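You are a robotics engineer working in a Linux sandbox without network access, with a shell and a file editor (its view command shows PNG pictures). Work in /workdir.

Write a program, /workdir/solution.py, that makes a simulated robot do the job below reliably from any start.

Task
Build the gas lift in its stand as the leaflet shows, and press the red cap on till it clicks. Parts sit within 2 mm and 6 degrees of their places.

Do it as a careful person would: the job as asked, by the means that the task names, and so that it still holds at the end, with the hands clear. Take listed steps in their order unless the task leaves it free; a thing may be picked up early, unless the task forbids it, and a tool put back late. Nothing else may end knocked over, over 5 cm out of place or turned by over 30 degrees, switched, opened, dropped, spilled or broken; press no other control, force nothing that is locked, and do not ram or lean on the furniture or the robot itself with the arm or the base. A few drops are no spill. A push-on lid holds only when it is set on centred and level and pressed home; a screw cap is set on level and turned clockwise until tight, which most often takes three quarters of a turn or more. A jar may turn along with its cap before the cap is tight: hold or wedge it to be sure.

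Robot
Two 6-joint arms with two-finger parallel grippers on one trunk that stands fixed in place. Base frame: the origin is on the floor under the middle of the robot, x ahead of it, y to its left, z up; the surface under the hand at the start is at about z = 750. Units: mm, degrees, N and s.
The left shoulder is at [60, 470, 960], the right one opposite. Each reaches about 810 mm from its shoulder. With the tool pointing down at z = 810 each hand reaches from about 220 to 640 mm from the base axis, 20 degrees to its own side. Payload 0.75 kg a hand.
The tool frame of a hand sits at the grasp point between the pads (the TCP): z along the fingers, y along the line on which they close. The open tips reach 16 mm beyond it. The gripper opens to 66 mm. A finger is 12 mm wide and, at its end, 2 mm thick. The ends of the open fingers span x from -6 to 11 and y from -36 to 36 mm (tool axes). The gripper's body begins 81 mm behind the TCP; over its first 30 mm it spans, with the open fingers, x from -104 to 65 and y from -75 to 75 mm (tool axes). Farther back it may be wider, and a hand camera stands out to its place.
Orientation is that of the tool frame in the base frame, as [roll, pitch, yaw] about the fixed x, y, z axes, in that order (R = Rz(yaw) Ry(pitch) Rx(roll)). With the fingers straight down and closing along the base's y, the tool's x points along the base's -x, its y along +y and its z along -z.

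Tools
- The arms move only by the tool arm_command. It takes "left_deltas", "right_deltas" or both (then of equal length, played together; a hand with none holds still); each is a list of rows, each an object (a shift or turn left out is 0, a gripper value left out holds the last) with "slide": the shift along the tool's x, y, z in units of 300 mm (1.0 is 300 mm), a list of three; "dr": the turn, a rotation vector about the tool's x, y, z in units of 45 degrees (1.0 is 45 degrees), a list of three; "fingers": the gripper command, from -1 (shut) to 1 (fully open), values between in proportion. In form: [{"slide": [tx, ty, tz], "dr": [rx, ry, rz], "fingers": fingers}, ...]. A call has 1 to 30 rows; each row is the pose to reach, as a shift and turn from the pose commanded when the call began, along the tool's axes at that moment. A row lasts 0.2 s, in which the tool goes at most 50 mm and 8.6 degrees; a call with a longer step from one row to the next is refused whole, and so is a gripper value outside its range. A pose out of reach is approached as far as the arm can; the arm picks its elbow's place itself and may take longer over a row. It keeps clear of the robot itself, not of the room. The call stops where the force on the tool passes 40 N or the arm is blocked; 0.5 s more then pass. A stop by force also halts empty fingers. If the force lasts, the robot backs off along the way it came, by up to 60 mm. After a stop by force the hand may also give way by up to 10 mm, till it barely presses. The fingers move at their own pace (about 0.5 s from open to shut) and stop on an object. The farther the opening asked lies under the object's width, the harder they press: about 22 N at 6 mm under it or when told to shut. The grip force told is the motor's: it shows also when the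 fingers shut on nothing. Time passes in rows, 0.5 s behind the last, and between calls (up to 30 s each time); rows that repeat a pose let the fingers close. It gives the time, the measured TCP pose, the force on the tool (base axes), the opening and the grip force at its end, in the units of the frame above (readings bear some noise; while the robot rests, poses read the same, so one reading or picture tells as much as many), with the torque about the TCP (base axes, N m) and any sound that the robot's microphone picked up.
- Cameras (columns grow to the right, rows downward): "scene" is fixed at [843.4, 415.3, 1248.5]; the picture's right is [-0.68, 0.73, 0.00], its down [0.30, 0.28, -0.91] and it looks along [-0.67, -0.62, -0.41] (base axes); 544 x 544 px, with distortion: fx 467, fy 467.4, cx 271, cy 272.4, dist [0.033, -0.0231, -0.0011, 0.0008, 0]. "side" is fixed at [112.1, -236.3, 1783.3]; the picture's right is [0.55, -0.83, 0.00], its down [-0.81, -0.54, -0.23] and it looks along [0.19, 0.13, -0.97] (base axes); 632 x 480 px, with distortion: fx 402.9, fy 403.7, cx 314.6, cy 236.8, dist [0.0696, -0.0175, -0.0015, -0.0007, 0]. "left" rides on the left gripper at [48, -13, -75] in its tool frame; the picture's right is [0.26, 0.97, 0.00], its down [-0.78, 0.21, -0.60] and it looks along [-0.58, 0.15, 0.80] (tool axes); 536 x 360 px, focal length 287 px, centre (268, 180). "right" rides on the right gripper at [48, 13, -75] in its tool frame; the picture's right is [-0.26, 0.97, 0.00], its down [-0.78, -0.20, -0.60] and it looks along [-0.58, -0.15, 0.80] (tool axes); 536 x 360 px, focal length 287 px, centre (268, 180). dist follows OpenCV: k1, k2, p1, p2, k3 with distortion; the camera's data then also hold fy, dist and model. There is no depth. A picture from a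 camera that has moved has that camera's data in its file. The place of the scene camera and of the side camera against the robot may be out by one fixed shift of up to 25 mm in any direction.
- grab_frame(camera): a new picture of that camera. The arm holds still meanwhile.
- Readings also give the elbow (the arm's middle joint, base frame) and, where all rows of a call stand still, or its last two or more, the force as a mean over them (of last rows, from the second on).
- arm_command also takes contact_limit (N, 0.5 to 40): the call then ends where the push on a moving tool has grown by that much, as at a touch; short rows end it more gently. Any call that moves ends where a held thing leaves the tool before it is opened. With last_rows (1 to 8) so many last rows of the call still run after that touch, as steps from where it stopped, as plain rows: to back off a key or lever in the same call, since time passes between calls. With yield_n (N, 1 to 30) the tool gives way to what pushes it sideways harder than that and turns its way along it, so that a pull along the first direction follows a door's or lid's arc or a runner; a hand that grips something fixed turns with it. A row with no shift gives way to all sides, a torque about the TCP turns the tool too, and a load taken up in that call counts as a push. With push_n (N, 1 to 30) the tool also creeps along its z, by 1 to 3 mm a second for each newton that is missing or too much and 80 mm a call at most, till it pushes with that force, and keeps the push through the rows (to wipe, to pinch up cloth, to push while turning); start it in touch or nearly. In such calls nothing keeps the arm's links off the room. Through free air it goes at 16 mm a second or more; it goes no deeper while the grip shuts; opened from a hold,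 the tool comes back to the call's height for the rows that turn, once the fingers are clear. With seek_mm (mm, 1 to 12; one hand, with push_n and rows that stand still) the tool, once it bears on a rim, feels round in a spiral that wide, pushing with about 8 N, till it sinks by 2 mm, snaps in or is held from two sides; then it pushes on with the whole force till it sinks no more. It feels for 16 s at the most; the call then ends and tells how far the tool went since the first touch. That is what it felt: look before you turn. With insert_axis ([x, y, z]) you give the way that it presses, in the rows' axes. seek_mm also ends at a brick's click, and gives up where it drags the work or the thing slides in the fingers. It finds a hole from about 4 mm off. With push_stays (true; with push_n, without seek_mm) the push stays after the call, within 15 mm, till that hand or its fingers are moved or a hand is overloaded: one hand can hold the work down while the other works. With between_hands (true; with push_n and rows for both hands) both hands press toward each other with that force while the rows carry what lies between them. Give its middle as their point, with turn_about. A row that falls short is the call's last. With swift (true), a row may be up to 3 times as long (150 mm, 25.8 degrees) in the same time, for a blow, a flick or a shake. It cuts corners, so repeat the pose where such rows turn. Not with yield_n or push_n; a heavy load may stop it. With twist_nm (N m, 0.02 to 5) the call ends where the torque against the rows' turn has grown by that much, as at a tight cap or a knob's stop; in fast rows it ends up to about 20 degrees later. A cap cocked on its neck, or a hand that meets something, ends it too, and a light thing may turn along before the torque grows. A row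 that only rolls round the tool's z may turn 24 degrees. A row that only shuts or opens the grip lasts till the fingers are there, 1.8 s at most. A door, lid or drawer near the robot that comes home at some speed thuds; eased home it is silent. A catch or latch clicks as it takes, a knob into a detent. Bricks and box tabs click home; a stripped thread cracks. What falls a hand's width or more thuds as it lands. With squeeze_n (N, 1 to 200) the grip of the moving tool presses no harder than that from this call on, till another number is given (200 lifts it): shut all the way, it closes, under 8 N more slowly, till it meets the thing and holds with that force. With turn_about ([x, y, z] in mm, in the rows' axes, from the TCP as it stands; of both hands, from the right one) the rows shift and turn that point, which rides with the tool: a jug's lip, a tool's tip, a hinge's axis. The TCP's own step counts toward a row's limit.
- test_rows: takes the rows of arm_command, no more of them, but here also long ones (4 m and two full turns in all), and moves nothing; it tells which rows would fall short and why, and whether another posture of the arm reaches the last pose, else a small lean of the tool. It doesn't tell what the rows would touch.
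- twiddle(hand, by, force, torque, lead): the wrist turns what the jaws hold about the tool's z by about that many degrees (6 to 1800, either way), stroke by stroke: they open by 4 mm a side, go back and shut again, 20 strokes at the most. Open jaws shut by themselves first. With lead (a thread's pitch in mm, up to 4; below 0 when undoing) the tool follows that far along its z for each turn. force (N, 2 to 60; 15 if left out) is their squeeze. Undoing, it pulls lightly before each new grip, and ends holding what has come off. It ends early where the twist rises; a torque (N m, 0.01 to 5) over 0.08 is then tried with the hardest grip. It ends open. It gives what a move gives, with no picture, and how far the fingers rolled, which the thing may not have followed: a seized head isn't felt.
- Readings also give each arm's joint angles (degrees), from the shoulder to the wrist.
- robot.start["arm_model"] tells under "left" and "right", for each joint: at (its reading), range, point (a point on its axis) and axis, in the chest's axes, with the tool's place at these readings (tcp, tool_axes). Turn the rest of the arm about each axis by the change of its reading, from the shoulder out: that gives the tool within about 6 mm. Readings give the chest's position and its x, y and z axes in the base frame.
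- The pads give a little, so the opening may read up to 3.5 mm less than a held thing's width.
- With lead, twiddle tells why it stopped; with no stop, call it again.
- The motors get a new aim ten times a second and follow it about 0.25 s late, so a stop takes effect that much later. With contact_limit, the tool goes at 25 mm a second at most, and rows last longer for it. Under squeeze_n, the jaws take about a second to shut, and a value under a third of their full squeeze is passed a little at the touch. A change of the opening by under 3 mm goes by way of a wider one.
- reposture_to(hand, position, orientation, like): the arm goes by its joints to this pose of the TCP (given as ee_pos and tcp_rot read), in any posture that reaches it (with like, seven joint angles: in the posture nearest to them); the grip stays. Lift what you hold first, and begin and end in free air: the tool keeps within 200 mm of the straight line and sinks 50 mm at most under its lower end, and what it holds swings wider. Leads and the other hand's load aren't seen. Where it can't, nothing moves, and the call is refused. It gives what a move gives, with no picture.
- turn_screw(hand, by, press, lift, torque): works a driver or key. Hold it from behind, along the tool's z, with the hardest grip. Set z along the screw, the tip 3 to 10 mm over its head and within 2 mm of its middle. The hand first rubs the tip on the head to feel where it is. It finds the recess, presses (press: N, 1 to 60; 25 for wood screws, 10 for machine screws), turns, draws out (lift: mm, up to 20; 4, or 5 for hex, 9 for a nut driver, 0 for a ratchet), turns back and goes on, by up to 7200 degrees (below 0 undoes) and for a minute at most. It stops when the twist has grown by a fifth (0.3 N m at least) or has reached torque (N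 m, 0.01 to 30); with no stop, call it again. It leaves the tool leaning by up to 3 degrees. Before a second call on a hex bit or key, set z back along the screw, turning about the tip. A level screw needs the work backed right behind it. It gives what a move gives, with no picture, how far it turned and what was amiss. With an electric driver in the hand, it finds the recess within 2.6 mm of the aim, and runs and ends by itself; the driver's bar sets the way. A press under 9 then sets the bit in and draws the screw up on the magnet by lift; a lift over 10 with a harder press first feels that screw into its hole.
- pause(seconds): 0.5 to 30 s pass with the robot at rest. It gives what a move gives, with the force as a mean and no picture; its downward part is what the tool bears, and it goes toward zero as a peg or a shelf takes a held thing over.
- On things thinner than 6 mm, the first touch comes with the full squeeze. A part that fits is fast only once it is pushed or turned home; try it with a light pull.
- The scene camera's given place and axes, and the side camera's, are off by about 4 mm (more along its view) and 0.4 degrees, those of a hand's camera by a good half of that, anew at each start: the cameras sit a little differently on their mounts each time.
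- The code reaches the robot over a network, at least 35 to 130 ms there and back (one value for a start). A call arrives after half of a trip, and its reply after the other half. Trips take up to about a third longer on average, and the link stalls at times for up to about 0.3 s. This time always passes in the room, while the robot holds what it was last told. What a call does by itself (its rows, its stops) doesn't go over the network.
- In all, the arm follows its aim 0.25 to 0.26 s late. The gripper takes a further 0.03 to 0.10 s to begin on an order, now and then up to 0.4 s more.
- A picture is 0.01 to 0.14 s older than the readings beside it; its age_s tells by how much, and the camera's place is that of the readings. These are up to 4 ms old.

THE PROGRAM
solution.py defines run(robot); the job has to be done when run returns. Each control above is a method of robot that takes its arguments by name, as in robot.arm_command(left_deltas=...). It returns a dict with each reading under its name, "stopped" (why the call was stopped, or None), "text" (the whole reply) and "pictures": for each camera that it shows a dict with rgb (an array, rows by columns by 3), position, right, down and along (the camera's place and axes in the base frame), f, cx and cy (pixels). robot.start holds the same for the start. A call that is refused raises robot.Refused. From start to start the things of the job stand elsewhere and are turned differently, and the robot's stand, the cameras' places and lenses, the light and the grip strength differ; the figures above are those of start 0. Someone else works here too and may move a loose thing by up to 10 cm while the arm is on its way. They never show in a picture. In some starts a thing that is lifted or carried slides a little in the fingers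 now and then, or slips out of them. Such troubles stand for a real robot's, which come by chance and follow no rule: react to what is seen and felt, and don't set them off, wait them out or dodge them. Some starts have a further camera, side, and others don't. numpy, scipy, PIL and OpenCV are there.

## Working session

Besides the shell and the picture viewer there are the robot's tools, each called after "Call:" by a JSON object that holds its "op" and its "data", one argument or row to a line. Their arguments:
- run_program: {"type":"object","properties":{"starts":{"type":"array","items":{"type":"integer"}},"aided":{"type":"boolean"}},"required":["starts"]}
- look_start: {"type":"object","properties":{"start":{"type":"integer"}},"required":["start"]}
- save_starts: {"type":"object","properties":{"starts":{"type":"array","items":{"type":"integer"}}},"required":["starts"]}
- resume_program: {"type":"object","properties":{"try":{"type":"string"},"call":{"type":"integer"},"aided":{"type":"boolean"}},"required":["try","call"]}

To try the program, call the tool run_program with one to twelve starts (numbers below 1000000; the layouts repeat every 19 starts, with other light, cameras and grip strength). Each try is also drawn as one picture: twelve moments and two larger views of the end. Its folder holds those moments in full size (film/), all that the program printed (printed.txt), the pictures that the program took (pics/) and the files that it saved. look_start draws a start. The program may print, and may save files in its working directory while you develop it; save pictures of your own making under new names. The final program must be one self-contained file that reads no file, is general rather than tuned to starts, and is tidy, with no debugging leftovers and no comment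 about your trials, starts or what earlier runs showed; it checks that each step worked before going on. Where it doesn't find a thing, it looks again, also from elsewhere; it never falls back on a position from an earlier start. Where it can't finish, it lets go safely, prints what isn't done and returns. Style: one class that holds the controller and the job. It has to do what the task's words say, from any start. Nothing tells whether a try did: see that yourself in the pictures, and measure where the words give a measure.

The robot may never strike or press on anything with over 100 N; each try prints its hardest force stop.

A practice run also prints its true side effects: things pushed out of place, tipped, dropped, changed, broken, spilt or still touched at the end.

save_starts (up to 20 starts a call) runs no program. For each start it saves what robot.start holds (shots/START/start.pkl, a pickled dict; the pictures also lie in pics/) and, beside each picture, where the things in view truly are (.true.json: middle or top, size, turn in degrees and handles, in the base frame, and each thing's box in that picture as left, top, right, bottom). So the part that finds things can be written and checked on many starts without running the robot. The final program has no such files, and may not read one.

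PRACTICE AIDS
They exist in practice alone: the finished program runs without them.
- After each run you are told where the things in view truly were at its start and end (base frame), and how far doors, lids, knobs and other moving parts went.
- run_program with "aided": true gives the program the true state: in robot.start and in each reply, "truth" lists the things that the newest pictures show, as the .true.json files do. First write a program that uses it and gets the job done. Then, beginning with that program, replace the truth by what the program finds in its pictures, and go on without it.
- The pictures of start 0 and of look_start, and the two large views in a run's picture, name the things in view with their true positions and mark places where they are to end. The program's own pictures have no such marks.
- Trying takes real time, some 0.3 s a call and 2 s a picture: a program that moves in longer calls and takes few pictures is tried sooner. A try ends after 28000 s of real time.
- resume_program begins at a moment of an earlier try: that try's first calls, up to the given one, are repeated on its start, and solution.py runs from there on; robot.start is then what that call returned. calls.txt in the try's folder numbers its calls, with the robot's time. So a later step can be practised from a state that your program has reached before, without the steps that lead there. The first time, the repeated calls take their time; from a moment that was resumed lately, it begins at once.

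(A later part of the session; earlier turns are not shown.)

Call:
{"op": "run_program", "data": {
  "starts": [4101,4102,4103,4104,4105,4106,4107,4108],
  "aided": true
}}

```text
start 4101: the program ran to its end; ended at 1180 s after 587 calls; force stops 0; side effects: none; picture: runs/037_start4101/film.png
truly, at the start (base frame, mm): gas lift stand middle [400.0, 174.0, 771.0], turned 140.0 degrees; gas cylinder middle [511.0, -68.0, 851.0], turned -90.0 degrees; rubber buffer middle [466.0, -101.0, 770.0], turned 88.0 degrees; bearing washer middle [426.0, -123.0, 771.0], turned -90.0 degrees; ball cage middle [425.0, -188.0, 772.0], turned -90.0 degrees; bearing washer middle [425.0, -253.0, 771.0], turned -90.0 degrees; outer tube middle [511.0, -158.0, 825.0], turned -90.0 degrees; retaining cap middle [348.0, -88.0, 759.0], turned 110.0 degrees; gas lift parts board middle [471.0, -158.0, 766.0], turned -90.0 degrees; screw middle [636.0, 274.0, 821.0], turned -90.0 degrees
truly, at the end (base frame, mm): gas lift stand middle [400.0, 174.0, 771.0], turned 140.0 degrees; gas cylinder middle [400.0, 173.0, 855.0], turned -50.0 degrees; rubber buffer middle [400.0, 173.0, 884.0], turned 170.0 degrees; bearing washer middle [400.0, 174.0, 917.0], turned -146.0 degrees; ball cage middle [400.0, 174.0, 921.0], turned 5.0 degrees; bearing washer middle [401.0, 174.0, 924.0], turned -107.0 degrees; outer tube middle [400.0, 173.0, 867.0], turned -154.0 degrees; retaining cap middle [400.0, 173.0, 940.0], turned 130.0 degrees
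truly, parts that move: tension knob turns from 0 (shut) to 2160 (open) degrees: 720 at the start, 720 to 720 on the way, 720 at the end; rocking housing turns from 0 (shut) to 12 (open) degrees: -0 at the start, -0 to -0 on the way, -0 at the end; gas lift column slides from 0 (shut) to 100 (open) mm: 100 at the start, 100 to 100 on the way, 100 at the end
Trouble: the gas cylinder slipped out of the fingers.
Trouble: the outer tube slipped out of the fingers.
The gas lift is built and its cap has clicked.

start 4102: the program ran to its end; ended at 844 s after 454 calls; force stops 0; side effects: none; picture: runs/037_start4102/film.png
truly, at the start (base frame, mm): gas lift stand middle [340.0, 268.0, 771.0], turned 159.0 degrees; gas cylinder middle [461.0, -3.0, 851.0], turned -93.0 degrees; rubber buffer middle [302.0, -52.0, 758.0], turned 92.0 degrees; bearing washer middle [373.0, -53.0, 771.0], turned -93.0 degrees; ball cage middle [369.0, -118.0, 772.0], turned -93.0 degrees; bearing washer middle [366.0, -183.0, 771.0], turned -93.0 degrees; outer tube middle [458.0, -337.0, 775.0], turned 32.0 degrees; retaining cap middle [457.0, 60.0, 761.0], turned -5.0 degrees; gas lift parts board middle [416.0, -91.0, 766.0], turned -93.0 degrees; screw middle [586.0, 324.0, 821.0], turned -90.0 degrees; gas lift leaflet middle [720.0, 90.0, 963.0], turned -90.0 degrees
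truly, at the end (base frame, mm): gas lift stand middle [340.0, 268.0, 771.0], turned 159.0 degrees; gas cylinder middle [340.0, 268.0, 855.0], turned -41.0 degrees; rubber buffer middle [340.0, 268.0, 884.0], turned -170.0 degrees; bearing washer middle [341.0, 268.0, 917.0], turned -140.0 degrees; ball cage middle [340.0, 268.0, 921.0], turned 21.0 degrees; bearing washer middle [340.0, 268.0, 924.0], turned -129.0 degrees; outer tube middle [340.0, 268.0, 867.0], turned -168.0 degrees; retaining cap middle [340.0, 268.0, 940.0], turned -170.0 degrees; screw middle [586.0, 324.0, 821.0], turned -90.0 degrees
truly, parts that move: tension knob turns from 0 (shut) to 2160 (open) degrees: 720 at the start, 720 to 720 on the way, 720 at the end; rocking housing turns from 0 (shut) to 12 (open) degrees: -0 at the start, -0 to -0 on the way, -0 at the end
The gas lift is built and its cap has clicked.

start 4103: the program ran to its end; ended at 851 s after 444 calls; force stops 0; side effects: none; picture: runs/037_start4103/film.png
truly, at the start (base frame, mm): gas lift stand middle [395.0, 245.0, 771.0], turned 178.0 degrees; gas cylinder middle [415.0, -18.0, 851.0], turned -83.0 degrees; rubber buffer middle [472.0, -211.0, 770.0], turned -112.0 degrees; bearing washer middle [337.0, -83.0, 771.0], turned -83.0 degrees; ball cage middle [345.0, -147.0, 772.0], turned -83.0 degrees; bearing washer middle [353.0, -212.0, 771.0], turned -83.0 degrees; outer tube middle [426.0, -107.0, 825.0], turned -83.0 degrees; retaining cap middle [306.0, 67.0, 759.0], turned 132.0 degrees; gas lift parts board middle [386.0, -112.0, 766.0], turned -83.0 degrees; flat screwdriver middle [768.0, -142.0, 764.0], turned 6.0 degrees; tension knob middle [714.0, -339.0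, 846.0], turned to 720.0 degrees (shut 0.0, open 2160.0); screw middle [586.0, 324.0, 821.0], turned -90.0 degrees; gas lift leaflet middle [720.0, 90.0, 963.0], turned -90.0 degrees; rocking housing middle [769.0, -335.0, 809.0], turned to -0.0 degrees (shut 0.0, open 12.0)
truly, at the end (base frame, mm): gas lift stand middle [395.0, 244.0, 771.0], turned 178.0 degrees; gas cylinder middle [394.0, 244.0, 855.0], turned -39.0 degrees; rubber buffer middle [394.0, 244.0, 884.0], turned -81.0 degrees; bearing washer middle [395.0, 245.0, 917.0], turned 13.0 degrees; ball cage middle [395.0, 245.0, 921.0], turned 25.0 degrees; bearing washer middle [395.0, 245.0, 924.0], turned 116.0 degrees; outer tube middle [394.0, 244.0, 867.0], turned -85.0 degrees; retaining cap middle [394.0, 244.0, 940.0], turned 162.0 degrees; screw middle [586.0, 324.0, 821.0], turned -90.0 degrees
truly, parts that move: tension knob turns from 0 (shut) to 2160 (open) degrees: 720 at the start, 720 to 720 on the way, 720 at the end; rocking housing turns from 0 (shut) to 12 (open) degrees: -0 at the start, -0 to -0 on the way, -0 at the end
The gas lift is built and its cap has clicked.

start 4104: the program ran to its end; ended at 1234 s after 614 calls; force stops 0; side effects: none; picture: runs/037_start4104/film.png
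truly, at the start (base frame, mm): gas lift stand middle [323.0, 171.0, 771.0], turned -89.0 degrees; gas cylinder middle [335.0, -50.0, 851.0], turned -93.0 degrees; rubber buffer middle [286.0, -232.0, 770.0], turned -16.0 degrees; bearing washer middle [248.0, -101.0, 771.0], turned -93.0 degrees; ball cage middle [244.0, -165.0, 772.0], turned -93.0 degrees; bearing washer middle [241.0, -230.0, 771.0], turned -93.0 degrees; outer tube middle [205.0, -372.0, 775.0], turned -3.0 degrees; retaining cap middle [277.0, 21.0, 761.0], turned 5.0 degrees; tension knob middle [614.0, -389.0, 846.0], turned to 720.0 degrees (shut 0.0, open 2160.0); gas lift column middle [696.0, -384.0, 1078.0], slid to 100.0 (shut 0.0, open 100.0); rocking housing middle [669.0, -385.0, 809.0], turned to -0.0 degrees (shut 0.0, open 12.0); gas lift leaflet middle [620.0, 40.0, 963.0], turned -90.0 degrees; height lever middle [689.0, -592.0, 800.0], turned to -0.0 degrees (shut 0.0, open 10.0); screw middle [486.0, 274.0, 821.0], turned -90.0 degrees; tilt mechanism middle [680.0, -385.0, 773.0], turned -86.0 degrees; gas lift parts board middle [291.0, -138.0, 766.0], turned -93.0 degrees
truly, at the end (base frame, mm): gas lift stand middle [323.0, 171.0, 771.0], turned -89.0 degrees; gas cylinder middle [322.0, 171.0, 855.0], turned -54.0 degrees; rubber buffer middle [322.0, 171.0, 884.0], turned -43.0 degrees; bearing washer middle [322.0, 171.0, 917.0], turned -138.0 degrees; ball cage middle [322.0, 171.0, 921.0], turned -138.0 degrees; bearing washer middle [322.0, 171.0, 924.0], turned -141.0 degrees; outer tube middle [323.0, 171.0, 867.0], turned -69.0 degrees; retaining cap middle [322.0, 171.0, 940.0], turned 110.0 degrees; gas lift column middle [696.0, -384.0, 1078.0],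 slid to 100.0 (shut 0.0, open 100.0); screw middle [486.0, 274.0, 821.0], turned -90.0 degrees; tension knob middle [614.0, -389.0, 846.0], turned to 720.0 degrees (shut 0.0, open 2160.0); cross-head screwdriver middle [516.0, 450.0, 764.0], turned -95.0 degrees
truly, parts that move: tension knob turns from 0 (shut) to 2160 (open) degrees: 720 at the start, 720 to 720 on the way, 720 at the end; gas lift column slides from 0 (shut) to 100 (open) mm: 100 at the start, 100 to 100 on the way, 100 at the end; rocking housing turns from 0 (shut) to 12 (open) degrees: -0 at the start, -0 to -0 on the way, -0 at the end; height lever turns from 0 (shut) to 10 (open) degrees: -0 at the start, -0 to -0 on the way, -0 at the end
Trouble: the rubber buffer isn't where it was.
Trouble: neither hand can deal with the outer tube.
Trouble: the fingers didn't get hold of the outer tube.
The gas lift is built and its cap has clicked.

start 4105: the program ran to its end; ended at 827 s after 446 calls; force stops 0; side effects: none; picture: runs/037_start4105/film.png
truly, at the start (base frame, mm): gas lift stand middle [431.0, 173.0, 771.0], turned 84.0 degrees; gas cylinder middle [440.0, -50.0, 851.0], turned -90.0 degrees; rubber buffer middle [319.0, 117.0, 758.0], turned -134.0 degrees; bearing washer middle [355.0, -105.0, 771.0], turned -90.0 degrees; ball cage middle [355.0, -170.0, 772.0], turned -90.0 degrees; bearing washer middle [355.0, -235.0, 771.0], turned -90.0 degrees; outer tube middle [356.0, -333.0, 813.0], turned 31.0 degrees; retaining cap middle [303.0, -16.0, 759.0], turned 43.0 degrees; gas lift parts board middle [400.0, -140.0, 766.0], turned -90.0 degrees; gas lift leaflet middle [720.0, 40.0, 963.0], turned -90.0 degrees; screw middle [586.0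, 274.0, 821.0], turned -90.0 degrees
truly, at the end (base frame, mm): gas lift stand middle [431.0, 173.0, 771.0], turned 84.0 degrees; gas cylinder middle [430.0, 173.0, 855.0], turned -46.0 degrees; rubber buffer middle [430.0, 173.0, 884.0], turned -163.0 degrees; bearing washer middle [430.0, 173.0, 917.0], turned -132.0 degrees; ball cage middle [430.0, 173.0, 921.0], turned -121.0 degrees; bearing washer middle [431.0, 173.0, 924.0], turned -128.0 degrees; outer tube middle [431.0, 173.0, 867.0], turned 69.0 degrees; retaining cap middle [430.0, 173.0, 940.0], turned 56.0 degrees; screw middle [586.0, 274.0, 821.0], turned -90.0 degrees; gas lift column middle [796.0, -384.0, 1078.0], slid to 100.0 (shut 0.0, open 100.0)
truly, parts that move: tension knob turns from 0 (shut) to 2160 (open) degrees: 720 at the start, 720 to 720 on the way, 720 at the end; rocking housing turns from 0 (shut) to 12 (open) degrees: -0 at the start, -0 to -0 on the way, -0 at the end; gas lift column slides from 0 (shut) to 100 (open) mm: 100 at the start, 100 to 100 on the way, 100 at the end
The gas lift is built and its cap has clicked.

start 4106: the program ran to its end; ended at 728 s after 409 calls; force stops 0; side effects: none; picture: runs/037_start4106/film.png
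truly, at the start (base frame, mm): gas lift stand middle [298.0, 247.0, 771.0], turned 36.0 degrees; gas cylinder middle [384.0, 74.0, 851.0], turned -95.0 degrees; rubber buffer middle [367.0, -41.0, 770.0], turned 46.0 degrees; bearing washer middle [295.0, 27.0, 771.0], turned -95.0 degrees; ball cage middle [289.0, -38.0, 772.0], turned -95.0 degrees; bearing washer middle [283.0, -103.0, 771.0], turned -95.0 degrees; outer tube middle [383.0, -130.0, 825.0], turned -104.0 degrees; retaining cap middle [379.0, -220.0, 759.0], turned -147.0 degrees; screw middle [536.0, 374.0, 821.0], turned -90.0 degrees; gas lift parts board middle [337.0, -12.0, 766.0], turned -95.0 degrees; gas lift leaflet middle [670.0, 140.0, 963.0], turned -90.0 degrees; screw middle [663.0, 367.0, 821.0], turned -90.0 degrees; chair seat middle [728.0, 182.0, 790.0], turned -90.0 degrees
truly, at the end (base frame, mm): gas lift stand middle [298.0, 247.0, 771.0], turned 36.0 degrees; gas cylinder middle [297.0, 247.0, 855.0], turned -88.0 degrees; rubber buffer middle [297.0, 247.0, 884.0], turned -7.0 degrees; bearing washer middle [298.0, 248.0, 917.0], turned -68.0 degrees; ball cage middle [297.0, 247.0, 921.0], turned -129.0 degrees; bearing washer middle [297.0, 248.0, 924.0], turned -153.0 degrees; outer tube middle [298.0, 247.0, 867.0], turned -101.0 degrees; retaining cap middle [297.0, 247.0, 940.0], turned -104.0 degrees; screw middle [536.0, 374.0, 821.0], turned -90.0 degrees; gas lift column middle [746.0, -284.0, 1078.0], slid to 100.0 (shut 0.0, open 100.0)
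truly, parts that move: gas lift column slides from 0 (shut) to 100 (open) mm: 100 at the start, 100 to 100 on the way, 100 at the end; tension knob turns from 0 (shut) to 2160 (open) degrees: 720 at the start, 720 to 720 on the way, 720 at the end; rocking housing turns from 0 (shut) to 12 (open) degrees: -0 at the start, -0 to -0 on the way, -0 at the end
The gas lift is built and its cap has clicked.

start 4107: the program ran to its end; ended at 767 s after 426 calls; force stops 0; side effects: none; picture: runs/037_start4107/film.png
truly, at the start (base frame, mm): gas lift stand middle [448.0, 207.0, 771.0], turned 111.0 degrees; gas cylinder middle [507.0, -10.0, 851.0], turned -92.0 degrees; rubber buffer middle [477.0, 50.0, 764.0], turned 79.0 degrees; bearing washer middle [420.0, -61.0, 771.0], turned -92.0 degrees; ball cage middle [417.0, -126.0, 772.0], turned -92.0 degrees; bearing washer middle [414.0, -191.0, 771.0], turned -92.0 degrees; outer tube middle [417.0, -339.0, 774.0], turned 179.0 degrees; retaining cap middle [391.0, 73.0, 759.0], turned -155.0 degrees; gas lift parts board middle [463.0, -98.0, 766.0], turned -92.0 degrees; screw middle [636.0, 324.0, 821.0], turned -90.0 degrees
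truly, at the end (base frame, mm): gas lift stand middle [448.0, 207.0, 771.0], turned 111.0 degrees; gas cylinder middle [447.0, 208.0, 855.0], turned -39.0 degrees; rubber buffer middle [447.0, 207.0, 884.0], turned 87.0 degrees; bearing washer middle [447.0, 208.0, 917.0], turned -150.0 degrees; ball cage middle [447.0, 208.0, 921.0], turned -131.0 degrees; bearing washer middle [447.0, 208.0, 924.0], turned 24.0 degrees; outer tube middle [447.0, 207.0, 867.0], turned -34.0 degrees; retaining cap middle [447.0, 208.0, 940.0], turned -155.0 degrees; screw middle [636.0, 324.0, 821.0], turned -90.0 degrees
truly, parts that move: tension knob turns from 0 (shut) to 2160 (open) degrees: 720 at the start, 720 to 720 on the way, 720 at the end; rocking housing turns from 0 (shut) to 12 (open) degrees: -0 at the start, -0 to -0 on the way, -0 at the end; height lever turns from 0 (shut) to 10 (open) degrees: -0 at the start, -0 to -0 on the way, -0 at the end; gas lift column slides from 0 (shut) to 100 (open) mm: 100 at the start, 100 to 100 on the way, 100 at the end
The gas lift is built and its cap has clicked.

start 4108: the program ran to its end; ended at 960 s after 502 calls; force stops 0; side effects: none; picture: runs/037_start4108/film.png
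truly, at the start (base frame, mm): gas lift stand middle [448.0, 95.0, 771.0], turned -101.0 degrees; gas cylinder middle [511.0, -95.0, 851.0], turned -92.0 degrees; rubber buffer middle [355.0, -346.0, 758.0], turned 10.0 degrees; bearing washer middle [425.0, -148.0, 771.0], turned -92.0 degrees; ball cage middle [423.0, -213.0, 772.0], turned -92.0 degrees; bearing washer middle [421.0, -278.0, 771.0], turned -92.0 degrees; outer tube middle [422.0, -81.0, 825.0], turned 57.0 degrees; retaining cap middle [494.0, -24.0, 761.0], turned 172.0 degrees; gas lift parts board middle [469.0, -184.0, 766.0], turned -92.0 degrees; screw middle [636.0, 224.0, 821.0], turned -90.0 degrees; gas lift leaflet middle [770.0, -10.0, 963.0], turned -90.0 degrees
truly, at the end (base frame, mm): gas lift stand middle [448.0, 95.0, 771.0], turned -101.0 degrees; gas cylinder middle [448.0, 94.0, 855.0], turned -54.0 degrees; rubber buffer middle [448.0, 95.0, 884.0], turned 70.0 degrees; bearing washer middle [448.0, 94.0, 917.0], turned -114.0 degrees; ball cage middle [448.0, 95.0, 921.0], turned -106.0 degrees; bearing washer middle [449.0, 95.0, 924.0], turned -175.0 degrees; outer tube middle [448.0, 94.0, 867.0], turned 54.0 degrees; retaining cap middle [448.0, 94.0, 940.0], turned -176.0 degrees
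truly, parts that move: tension knob turns from 0 (shut) to 2160 (open) degrees: 720 at the start, 720 to 720 on the way, 720 at the end; gas lift column slides from 0 (shut) to 100 (open) mm: 100 at the start, 100 to 100 on the way, 100 at the end; rocking housing turns from 0 (shut) to 12 (open) degrees: -0 at the start, -0 to -0 on the way, -0 at the end; height lever turns from 0 (shut) to 10 (open) degrees: -0 at the start, -0 to -0 on the way, -0 at the end
The gas lift is built and its cap has clicked.
```

```bash
cd /workdir; grep -n "tube" runs/037_start4104/out.txt | cut -c1-150 | head -20; grep -n -A12 "neither" runs/037_start4104/out.txt | cut -c1-150 | head -20; cat src/a_head.py
```

```text
1:#48 p19 search tube [202 -374 776]/89 [0.51 0.23 0.28]
4:#55 p22 search tube [203 -374 776]/90 [0.62 0.33 0.3]
78:#326 p87 plan TROUBLE neither hand can deal with the outer tube [0.69 0.68]
79:#333 p90 search tube [203 -374 776]/90 [0.64 0.34 0.34]
80:#335 p90 === outer tube right pitch 110 relay q[36 23 131 2 61 -57]
84:#351 p92 pick TROUBLE the fingers didn't get hold of the outer tube [0.68 0.68]
85:#378 p103 search tube [204 -375 777]/90 [0.62 0.34 0.33]
86:#384 p106 search tube [203 -374 776]/90 [0.67 0.38 0.36]
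87:#384 p106 === outer tube right pitch 90 relay q[20 22 135 15 59 -79]
97:#410 p112 === outer tube right pitch -40 relay q[41 29 134 -73 52 -21]
106:#438 p117 === outer tube left pitch -0  q[-64 13 114 2 53 -28]
78:#326 p87 plan TROUBLE neither hand can deal with the outer tube [0.69 0.68]
79-#333 p90 search tube [203 -374 776]/90 [0.64 0.34 0.34]
80-#335 p90 === outer tube right pitch 110 relay q[36 23 131 2 61 -57]
81-#338 p91 confirm 0.62 m[-120.2 -542.8 14.3]/90 t[-118 -543 13]/90 b 
82-#340 p92 confirm 0.68 m[-120.1 -543 14.3]/90 t[-118 -543 13]/90 b 
83-#348 p92 sink 6..0 -> 8.1 F[3.3 2.8 2.6 2.6 3.1 3.4] lag[4.1 -0.7 6.9]
84-#351 p92 pick TROUBLE the fingers didn't get hold of the outer tube [0.68 0.68]
85-#378 p103 search tube [204 -375 777]/90 [0.62 0.34 0.33]
86-#384 p106 search tube [203 -374 776]/90 [0.67 0.38 0.36]
87-#384 p106 === outer tube right pitch 90 relay q[20 22 135 15 59 -79]
88-#387 p107 confirm 0.64 m[-120.1 -544.1 14]/89 t[-119 -544 13]/90 b 
89-#389 p108 confirm 0.68 m[-120 -544.2 14]/90 t[-119 -544 13]/90 b 
90-#392 p108 sink 6..0 -> None F[3.4 2.8 2.8 2.8 3 3] lag[3 -1.4 5.6]
"""Build the gas lift in its stand and press the red cap on.

The arms' readings are off by degrees, so each arm is calibrated on the spot: its hand camera
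follows the edges of the stand and of the parts board, and a Kalman filter learns the arm's
errors from them. Parts are found by matching their outlines to the pictures, on the table and
again in the fingers. A planner picks hand and grasp, and sets a part down on the way where it
has to be turned upright or passed to the other hand. Units: mm, degrees, N.
"""
import contextlib
import itertools
from types import SimpleNamespace

import cv2
import numpy as np
from scipy.spatial.transform import Rotation

inv, norm = np.linalg.inv, np.linalg.norm

# The robot.
HANDS = ("left", "right")
SIDE = {"left": 1.0, "right": -1.0}
UPPER_ARM, ELBOW_BEND, FOREARM, HAND_LENGTH = 305.85, 11.227, 300.0, 199.7
JOINT_MIN = np.array([-110.0, -60.0, 31.0, -120.0, 18.0, -165.0])
JOINT_MAX = np.array([110.0, 64.0, 160.0, 120.0, 118.0, 165.0])
JOINT_RESERVE = np.array([9.0, 4.0, 8.0, 20.0, 6.0, 10.0])  # beyond the planned range, for corrections
COMFORT = np.array([10.0, 10.0, 25.0, 40.0, 20.0, 20.0])  # nearer to a limit, a posture is strained
PARKED = np.array([0.0, -15.0, 90.0, 0.0, 95.0, 0.0])
FRICTION = np.array([0.2, 0.6, 0.45, 0.15, 0.15, 0.35])  # degrees a joint trails its command
SAG = np.array([0.0, 0.135, 0.15, 0.4, 0.4, 0.0])  # degrees a joint gives per N m
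OPEN = 66.0
FINGER_ROOM, TIGHT_ROOM = 13.0, 7.0  # how much wider than a part the fingers open for it
FINGERTIP = np.array([3.2, 0.0, 16.2])  # midway between the tips, in the tool frame
# Sections of a finger from its tip back: z, x from, x to, inner and outer y beyond the opening.
FINGER = np.array([[16.26, -1.65, 8.09, 0.0, 2.06], [-44.0, -23.43, 20.16, 6.05, 28.57],
                   [-58.0, -29.0, 32.0, 7.0, 36.0], [-72.0, -30.0, 24.0, 7.0, 40.0]])

# The filter's state: per arm the errors below (with their spread), then the landmarks' places.
ARM_SPREAD = np.concatenate([
    [1.5, 1.5, 1.5, 3.0, 3.0, 3.0], [0.25] * 12, [0.0, 0.06, 0.1, 0.3, 0.3, 0.0],
    [6.0, 6.0, 8.0, 0.8, 0.8, 0.1], [1.0] * 5,
    [1.0, 1.0, 1.0, 0.25, 0.25, 0.25], [2.0, 2.0, 3.0, 0.25, 0.25, 0.25]])
ZERO, SINE, COSINE, FLEX = slice(0, 6), slice(6, 12), slice(12, 18), slice(18, 24)
FOOT, LENGTHS, LOCAL, MOUNT = slice(24, 30), slice(30, 35), slice(35, 41), slice(41, 47)
STATE = {"left": np.arange(47), "right": np.arange(47, 94),
         "board": np.arange(94, 97), "stand": np.arange(97, 100)}

# The things. Round ones are stacks of (radius, bottom, top); bores are (radius, height, facing).
TABLE, PLATE = 750.0, 762.0
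LANDMARKS = {"board": ("wood", (80.0, 135.0)), "stand": ("blue", (65.0, 65.0))}
BOSS_RADIUS, BOSS_BORE, BOSS_HEIGHT = 25.0, 14.35, 30.0
SOCKET = (40.0, 90.0)
PEGS = ((-45.0, 35.0), (-45.0, -30.0), (-45.0, -95.0))
PEG_SEAT = 8.0
TABLE_EDGE = 150.0  # the table reaches at least this far before the middle of the board
SEAT_TOP, LEAFLET_SETBACK = 830.0, 107.0  # the leaflet stands on the chair seat, this far behind its front
BOARD_POSTS = ([(*SOCKET, 22.0, 20.0), (40.0, 0.0, 14.0, 11.0), (40.0, -90.0, 4.0, 10.0),
                (-45.0, 100.0, 6.0, 11.0)] + [(*peg, 8.0, 8.0) for peg in PEGS]
               + [(*peg, 4.0, 16.0) for peg in PEGS])  # x, y, radius, height
# hold: height of the grasp and how far the tips reach past it; pitch: the hand's steepest, best
# and steepest lean at the stand; drop: from how high over its seat the part is let slide home;
# squeeze: the hardest grip that it is given.
SHAPES = {
    "cylinder": dict(colour=None, mass=0.3, hold=(98, 10), pitch=(-40, 0, 10), drop=0, bevel=1.5,
                     squeeze=200, steps=[(14, 0, 110), (6, 110, 150), (4, 150, 177)], bores=[]),
    "buffer": dict(colour="orange", mass=0, hold=(10, 6), pitch=(-50, 10, 50), drop=0, bevel=0.3,
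                   squeeze=18, steps=[(13, 0, 16)], bores=[(6.35, 16, 1), (6.35, 0, -1)]),
    "washer": dict(colour=None, mass=0, hold=(1, 4.5), pitch=(-50, 10, 50), drop=8, bevel=0.25,
                   squeeze=200, steps=[(13, 0, 2)], bores=[(4.45, 2, 1), (4.45, 0, -1)]),
    "cage": dict(colour=None, mass=0, hold=(2.5, 5.5), pitch=(-50, 10, 50), drop=8, bevel=0.15,
                 squeeze=200, steps=[(13, 0.9, 4.1)], bores=[(4.45, 4.1, 1), (4.45, 0.9, -1)]),
    "tube": dict(colour="dark", mass=0.2, hold=(96, 10), pitch=(-30, -5, 20), drop=0, bevel=0.3,
                 squeeze=200, steps=[(25, 0, 126)], bores=[(4.8, 126, 1), (18, 0, -1)]),
    "cap": dict(colour="red", mass=0, hold=(11, 6), pitch=(-30, 0, 30), drop=5, bevel=0,
                squeeze=16, steps=[(11, 0, 17)], bores=[(4.5, 0, -1)]),
}
ROD_TIP, BALLS, BALL_CIRCLE = 183.0, 8, 9.3
# Where a part is tried when it is held up: mm toward the hand's camera, and sideways.
FEELING = ((0, 0), (0, 0), (-2.5, 0), (2.5, 0), (0, 2), (0, -2), (-5, 0), (5, 0), (-2.5, 2.5), (2.5, -2.5),
           (-2.5, -2.5), (2.5, 2.5), (-7.5, 0), (7.5, 0))
ATTEMPTS = 14  # for each part
# The leaflet's steps: name, shape and the height of the part's underside over the stand's plate.
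LEAFLET = (("gas cylinder", "cylinder", 4.0), ("rubber buffer", "buffer", 114.0),
           ("lower washer", "washer", 154.0), ("ball cage", "cage", 156.0),
           ("upper washer", "washer", 161.0), ("outer tube", "tube", 42.0),
           ("red cap", "cap", 168.0))


def shift(x=0.0, y=0.0, z=0.0):
    """A translation as a 4 x 4 pose; like all pose helpers it also works on arrays."""
    offset = np.stack(np.broadcast_arrays(x, y, z), -1)
    pose = np.broadcast_to(np.eye(4), offset.shape[:-1] + (4, 4)).copy()
    pose[..., :3, 3] = offset
    return pose


def at(point):
    return shift(*np.moveaxis(np.asarray(point, float), -1, 0))


def turn(axis, degrees):
    angle = np.radians(degrees)
    i, j = {"x": (1, 2), "y": (2, 0), "z": (0, 1)}[axis]
    pose = np.broadcast_to(np.eye(4), np.shape(angle) + (4, 4)).copy()
    pose[..., i, i] = pose[..., j, j] = np.cos(angle)
    pose[..., j, i], pose[..., i, j] = np.sin(angle), -np.sin(angle)
    return pose


def nudge(step):
    """The pose of a shift and a rotation vector, given as six numbers."""
    pose = at(step[..., :3])
    pose[..., :3, :3] = Rotation.from_rotvec(step[..., 3:], degrees=True).as_matrix()
    return pose


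def rotation_vector(pose):
    return Rotation.from_matrix(pose[..., :3, :3]).as_rotvec(degrees=True)


def carried(pose, points):
    """Points (rows) of a frame, expressed in that frame's parent."""
    return points @ np.swapaxes(pose[..., :3, :3], -1, -2) + pose[..., None, :3, 3]


def tilt_of(pose):
    return np.degrees(np.arccos(np.clip(pose[..., 2, 2], -1, 1)))


def grid(*ranges):
    """Every combination of the values, as one flat array per range."""
    return [axis.ravel() for axis in np.meshgrid(*ranges, indexing="ij")]


def arm_frames(hand, joints, lengths=np.zeros(5), foot=np.eye(4)):
    """Poses of shoulder, elbow, wrist and tool."""
    q, extra = np.moveaxis(joints, -1, 0), np.moveaxis(lengths, -1, 0)
    shoulder = shift(60, 470 * SIDE[hand], 960) @ foot @ turn("z", q[0])
    elbow = (shoulder @ turn("y", q[1] + ELBOW_BEND) @ shift(z=UPPER_ARM + extra[0])
             @ turn("y", q[2] - ELBOW_BEND - 90))
    wrist = elbow @ shift(FOREARM + extra[1]) @ turn("x", q[3])
    tool = (wrist @ turn("y", q[4] + 90) @ turn("z", q[5])
            @ shift(extra[2], extra[3], HAND_LENGTH + extra[4]))
    return shoulder, elbow, wrist, tool


def gravity_torques(hand, joints, load=0.0):
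    """Rough torque (N m) that the links and a held load (kg) put on each joint."""
    shoulder, elbow, wrist, tool = arm_frames(hand, joints)
    masses = ((elbow, 1.0), (wrist, 0.95), (tool, 0.36 + load))
    torques = np.zeros(np.shape(joints))
    for joint, frame, axis, first in ((1, shoulder, 1, 0), (2, elbow, 1, 1), (3, wrist, 0, 2),
                                      (4, wrist, 1, 2)):
        lever = sum(kg * (body[..., :2, 3] - frame[..., :2, 3]) for body, kg in masses[first:])
        torques[..., joint] = 0.00981 * (lever[..., 0] * frame[..., 1, axis]
                                         - lever[..., 1] * frame[..., 0, axis])
    return torques


def joint_errors(hand, joints, errors, load=0.0):
    angle = np.radians(joints)
    return (errors[..., ZERO] + errors[..., SINE] * np.sin(angle) + errors[..., COSINE]
            * np.cos(angle) + errors[..., FLEX] * gravity_torques(hand, joints, load))


def true_frames(hand, joints, errors, load=0.0):
    """Where the links truly are at these readings, given the arm's errors."""
    true_joints = joints + joint_errors(hand, joints, errors, load)
    *links, tool = arm_frames(hand, true_joints, errors[..., LENGTHS], nudge(errors[..., FOOT]))
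    return (*links, tool @ nudge(errors[..., LOCAL]))


def solve_joints(hand, tool, errors, load=0.0):
    """The readings at which the tool truly has this pose, and whether the arm can take them."""
    extra = errors[LENGTHS]
    upper, fore = UPPER_ARM + extra[0], FOREARM + extra[1]
    wrist = (inv(shift(60, 470 * SIDE[hand], 960) @ nudge(errors[FOOT])) @ tool
             @ inv(at(extra[2:] + (0, 0, HAND_LENGTH)) @ nudge(errors[LOCAL])))
    x, y, z = np.moveaxis(wrist[..., :3, 3], -1, 0)
    span = np.clip(norm(wrist[..., :3, 3], axis=-1), 20, upper + fore - 0.01)
    heading, rise = np.degrees(np.arctan2(y, x)), np.degrees(np.arctan2(z, np.hypot(x, y)))
    lean = 90 - ELBOW_BEND - rise - np.degrees(
        np.arccos((upper ** 2 + span ** 2 - fore ** 2) / (2 * upper * span)))
    dip = np.degrees(np.arccos((fore ** 2 + span ** 2 - upper ** 2) / (2 * fore * span))) - rise
    rest = turn("y", -dip) @ turn("z", -heading) @ wrist @ turn("y", -90)
    true_joints = np.stack([
        heading, lean, dip + 90 - lean,
        np.degrees(np.arctan2(rest[..., 1, 0], -rest[..., 2, 0])),
        np.degrees(np.arccos(np.clip(rest[..., 0, 0], -1, 1))),
        np.degrees(np.arctan2(rest[..., 0, 1], rest[..., 0, 2]))], -1)
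    joints = true_joints - joint_errors(hand, true_joints - errors[ZERO], errors, load)
    return joints, np.all((joints > JOINT_MIN) & (joints < JOINT_MAX), -1)


def within_reserve(joints):
    return np.all((joints > JOINT_MIN - JOINT_RESERVE) & (joints < JOINT_MAX + JOINT_RESERVE))


def joint_line(hand, start, end, millimetres, degrees):
    """Postures on a line up to end, so close that the tool's steps stay within the limits."""
    for count in itertools.count(2):
        path = np.linspace(start, end, count)
        tools = arm_frames(hand, path)[3]
        steps = inv(tools[:-1]) @ tools[1:]
        if (norm(steps[:, :3, 3], axis=1).max() < millimetres and np.abs(path[1] - start).max() < 14
                and norm(rotation_vector(steps), axis=1).max() < degrees):
            return list(path[1:])


def camera_mount(hand, errors):
    """Pose of a hand's camera (x right, y down, z along) in its tool frame."""
    right = np.array([0.2562 * SIDE[hand], 0.9666, 0.0])
    along = np.array([-0.5767, 0.15286 * SIDE[hand], 0.80253])
    mount = shift(48.0, -12.7 * SIDE[hand], -75.0)
    mount[:3, :3] = np.column_stack([right, np.cross(along, right), along])
    return mount @ nudge(errors[..., MOUNT])


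def box(pose, half_sizes, name="room"):
    return SimpleNamespace(inverse=inv(pose), half=np.array(half_sizes, float), name=name)


def drum(pose, radius, bottom, top, name):
    return box(pose @ shift(z=(bottom + top) / 2), (radius, (top - bottom) / 2), name)


def distance_to(solids, points):
    """Distance from each point to the nearest box or drum; negative inside."""
    flat = points.reshape(-1, 3).T
    nearest = np.full(flat.shape[1], np.inf)
    for solid in solids:
        local = solid.inverse[:3, :3] @ flat + solid.inverse[:3, 3:]
        if len(solid.half) == 2:
            local = np.stack([np.sqrt(local[0] ** 2 + local[1] ** 2), local[2]])
        beyond = np.abs(local) - solid.half[:, None]
        outside = np.sqrt((np.maximum(beyond, 0) ** 2).sum(0))
        nearest = np.minimum(nearest, outside + np.minimum(beyond.max(0), 0))
    return nearest.reshape(points.shape[:-1])


def hidden_by(solids, eye, points):
    """Whether the line from the eye to each point runs through a box or drum, not just along its skin."""
    hidden = np.zeros(len(points), bool)
    for solid in solids:
        start, half = carried(solid.inverse, eye[None]), solid.half - 0.4
        ray = carried(solid.inverse, points) - start + 1e-9
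        middle, leeway = -start / ray, half[[0, -2, -1]] / np.abs(ray)
        if len(half) == 2:
            length = norm(ray[:, :2], axis=1, keepdims=True)
            middle[:, :2] = -ray[:, :2] @ start[:, :2].T / length ** 2
            inside = half[0] ** 2 - ((start + middle * ray)[:, :2] ** 2).sum(1, keepdims=True)
            leeway[:, :2] = np.sqrt(np.maximum(inside, 0)) / length
        hidden |= (middle - leeway).max(1, initial=0) < (middle + leeway).min(1, initial=0.99)
    return hidden


def finger_corners(sections, opening, side):
    return np.array([(x, side * (opening / 2 + y), z)
                     for z, *rest in sections for x in rest[:2] for y in rest[2:]])


def hand_balls(hand, opening):
    """Balls (x, y, z, radius) that fill out the fingers, the gripper, its camera and the wrist."""
    balls = [(x, y, -96, 21) for x in (-12, 12) for y in (-58, -29, 0, 29, 58)]
    balls += [(55, -13 * SIDE[hand], -84, 16), (-60, 0, -135, 28), (-90, 0, -122, 28),
              (0, 0, -135, 40), (0, 0, -170, 40)]
    for z in (15, 8, 0, -10, -22, -36, -52, -68):
        back, front, inner, outer = (np.interp(-z, -FINGER[:, 0], row) for row in FINGER.T[1:])
        radius = (outer - inner) / 2
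        balls += [(x, side * (opening / 2 + inner + radius), z, radius) for side in (-1, 1)
                  for x in np.linspace(back + 0.7 * radius, front - 0.7 * radius, 3)]
    return np.array(balls)


def part_balls(part):
    """Balls that fill out a part: along its axis where it is long, round its ends elsewhere."""
    balls = []
    for radius, bottom, top in part.steps:
        balls += [(0, 0, z, radius) for z in np.arange(bottom + radius, top - radius, 12)]
        balls += [((radius - 1) * np.cos(angle), (radius - 1) * np.sin(angle), z, 1)
                  for angle in np.arange(8) * np.pi / 4 for z in {bottom + 1, top - 1}]
    return np.array(balls)


def colour_masks(rgb):
    red, green, blue = cv2.split(cv2.GaussianBlur(rgb, (0, 0), 1.0) + 4)
    high, low = np.maximum.reduce([red, green, blue]), np.minimum.reduce([red, green, blue])
    warmth = (green - blue) / np.maximum(red - blue, 1)
    vivid = (red > 40) & (blue < 0.6 * red) & (green < 0.7 * red)
    burnt_out = (red > 245) & (blue < 0.85 * red)
    reddish = (red > 25) & (blue < 0.85 * red) & (warmth < 0.42) & (warmth > -0.25)
    surely_red = reddish & (vivid & (warmth < 0.17) | burnt_out & (warmth < 0.26) & (blue > 130))
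    return {"blue": (blue > np.minimum(1.2 * red + 8, red + 25)) & (green > red + 5),
            "wood": (red > 1.12 * blue + 12) & (red > 70) & (warmth > 0.45) & (warmth < 1.2) & ~vivid,
            "red": reddish & (cv2.blur(surely_red - 0.25 * reddish, (25, 25)) > 0),
            "orange": (vivid & (warmth < 0.55) | burnt_out) & (warmth > 0.17),
            "dark": (high < 200) & (high - low < 0.25 * high + 12),
            "white": np.minimum(red, green) > 250}


def directed_edges(rgb):
    """For eight directions, thin edges marked 0 to 100 by how far they stand out of the grain."""
    x, y = np.meshgrid(np.arange(-7.0, 8), np.arange(-7.0, 8))
    slopes, ridges = [], []
    for cos, sin in turn("z", np.arange(8) * 22.5)[:, :2, 0]:
        across, along = cos * x + sin * y, cos * y - sin * x
        kernel = across * np.exp(-across ** 2 / 1.8 - along ** 2 / 16)
        slope = norm(cv2.filter2D(rgb, -1, kernel / np.abs(kernel).sum()), axis=2)
        beside = [cv2.warpAffine(slope, np.array([[1, 0, way * cos], [0, 1, way * sin]]), slope.shape[::-1])
                  for way in (-1, 1)]
        slopes.append(slope)
        ridges.append(slope >= np.maximum(*beside))
    slopes = np.array(slopes)
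    grain = np.exp(cv2.blur(np.log(slopes.mean(0) + 0.1), (81, 81)))
    grain = np.minimum(grain, 1.3 * np.median(slopes[:, :120:3, ::3].mean(0)) + 0.1)
    clear = np.clip((slopes / grain - 2) / 2.5, 0, 1) * ridges * (slopes > 0.7 * slopes.max(0))
    return (100 * clear).astype(np.uint8)


def round_outline(part, eye, count):
    """Edge points of a round thing seen from eye (in its frame), with tangents and weights."""
    flat = np.maximum(np.hypot(eye[..., 0], eye[..., 1]), 1e-3)[..., None]
    bearing, height = np.arctan2(eye[..., 1], eye[..., 0])[..., None], eye[..., 2:]
    points, tangents, weights = [], [], []

    def add(radius, angle, z, upright, weight):
        angle, z, weight = np.broadcast_arrays(bearing + angle, z, weight)
        cos, sin = np.cos(angle), np.sin(angle)
        points.append(np.stack([radius * cos, radius * sin, z], -1))
        tangents.append(np.stack([0 * z, 0 * z, 0 * z + 1] if upright else [-sin, cos, 0 * z], -1))
        weights.append(weight.astype(float))

    around = (np.arange(count) + 0.5) * 2 * np.pi / count
    for index, (radius, bottom, top) in enumerate(part.steps):
        front = flat * np.cos(around) > radius
        if index == 0:
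            add(radius, around, bottom, False, front | (height < bottom))
            add(radius - part.bevel, around, top, False, front | (height > top))
        else:
            add(radius, around[::2], bottom, False, front[..., ::2] & (height > bottom))
        marks = int(count * (top - bottom) / (6.3 * part.radius))
        levels = bottom + (np.arange(marks) + 0.5) * (top - bottom) / max(marks, 1)
        for side in (-1, 1):
            add(radius, side * np.arccos(np.minimum(radius / flat, 1)), levels, True,
                (flat > radius) * np.minimum(1.5 * flat / np.hypot(flat, height - levels), 1))
    for radius, z, facing in part.bores:
        add(radius, around[::2], z, False, facing * (height - z) > 0.2 * flat)
    return np.concatenate(points, -2), np.concatenate(tangents, -2), np.concatenate(weights, -1)


def plate_outline(half, with_boss):
    """Points round a plate's top face, their tangents and their side (1 to 4; 0 on the boss)."""
    rows = []
    for quarter in range(4):
        outward, along = turn("z", 90 * quarter)[:3, :2].T
        reach, length = half[quarter % 2], half[1 - quarter % 2]
        rows += [(*(reach * outward + mark * along), *along, quarter + 1)
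                 for mark in np.arange(4 - length, length - 3, 4.0)]
    for radius, angle in zip(*grid((BOSS_RADIUS, BOSS_BORE) * with_boss, np.arange(0, 360, 12))):
        outward, along = turn("z", angle)[:3, :2].T
        rows.append((*(radius * outward + (0, 0, BOSS_HEIGHT)), *along, 0))
    rows = np.array(rows)
    return rows[:, :3], rows[:, 3:6], rows[:, 6]


def finger_outline(opening):
    """Silhouette points of the open fingers in the tool frame, with tangents."""
    points, tangents = [], []
    for side in (-1, 1):
        corner = finger_corners(FINGER[:2], opening, side)
        for start, end, count in ((4, 0, 24), (0, 2, 6), (3, 7, 24)):
            along = corner[end] - corner[start]
            points.append(corner[start] + np.linspace(0.15, 0.85, count)[:, None] * along)
            tangents.append(np.tile(side * along / norm(along), (count, 1)))
    return np.concatenate(points), np.concatenate(tangents)
```

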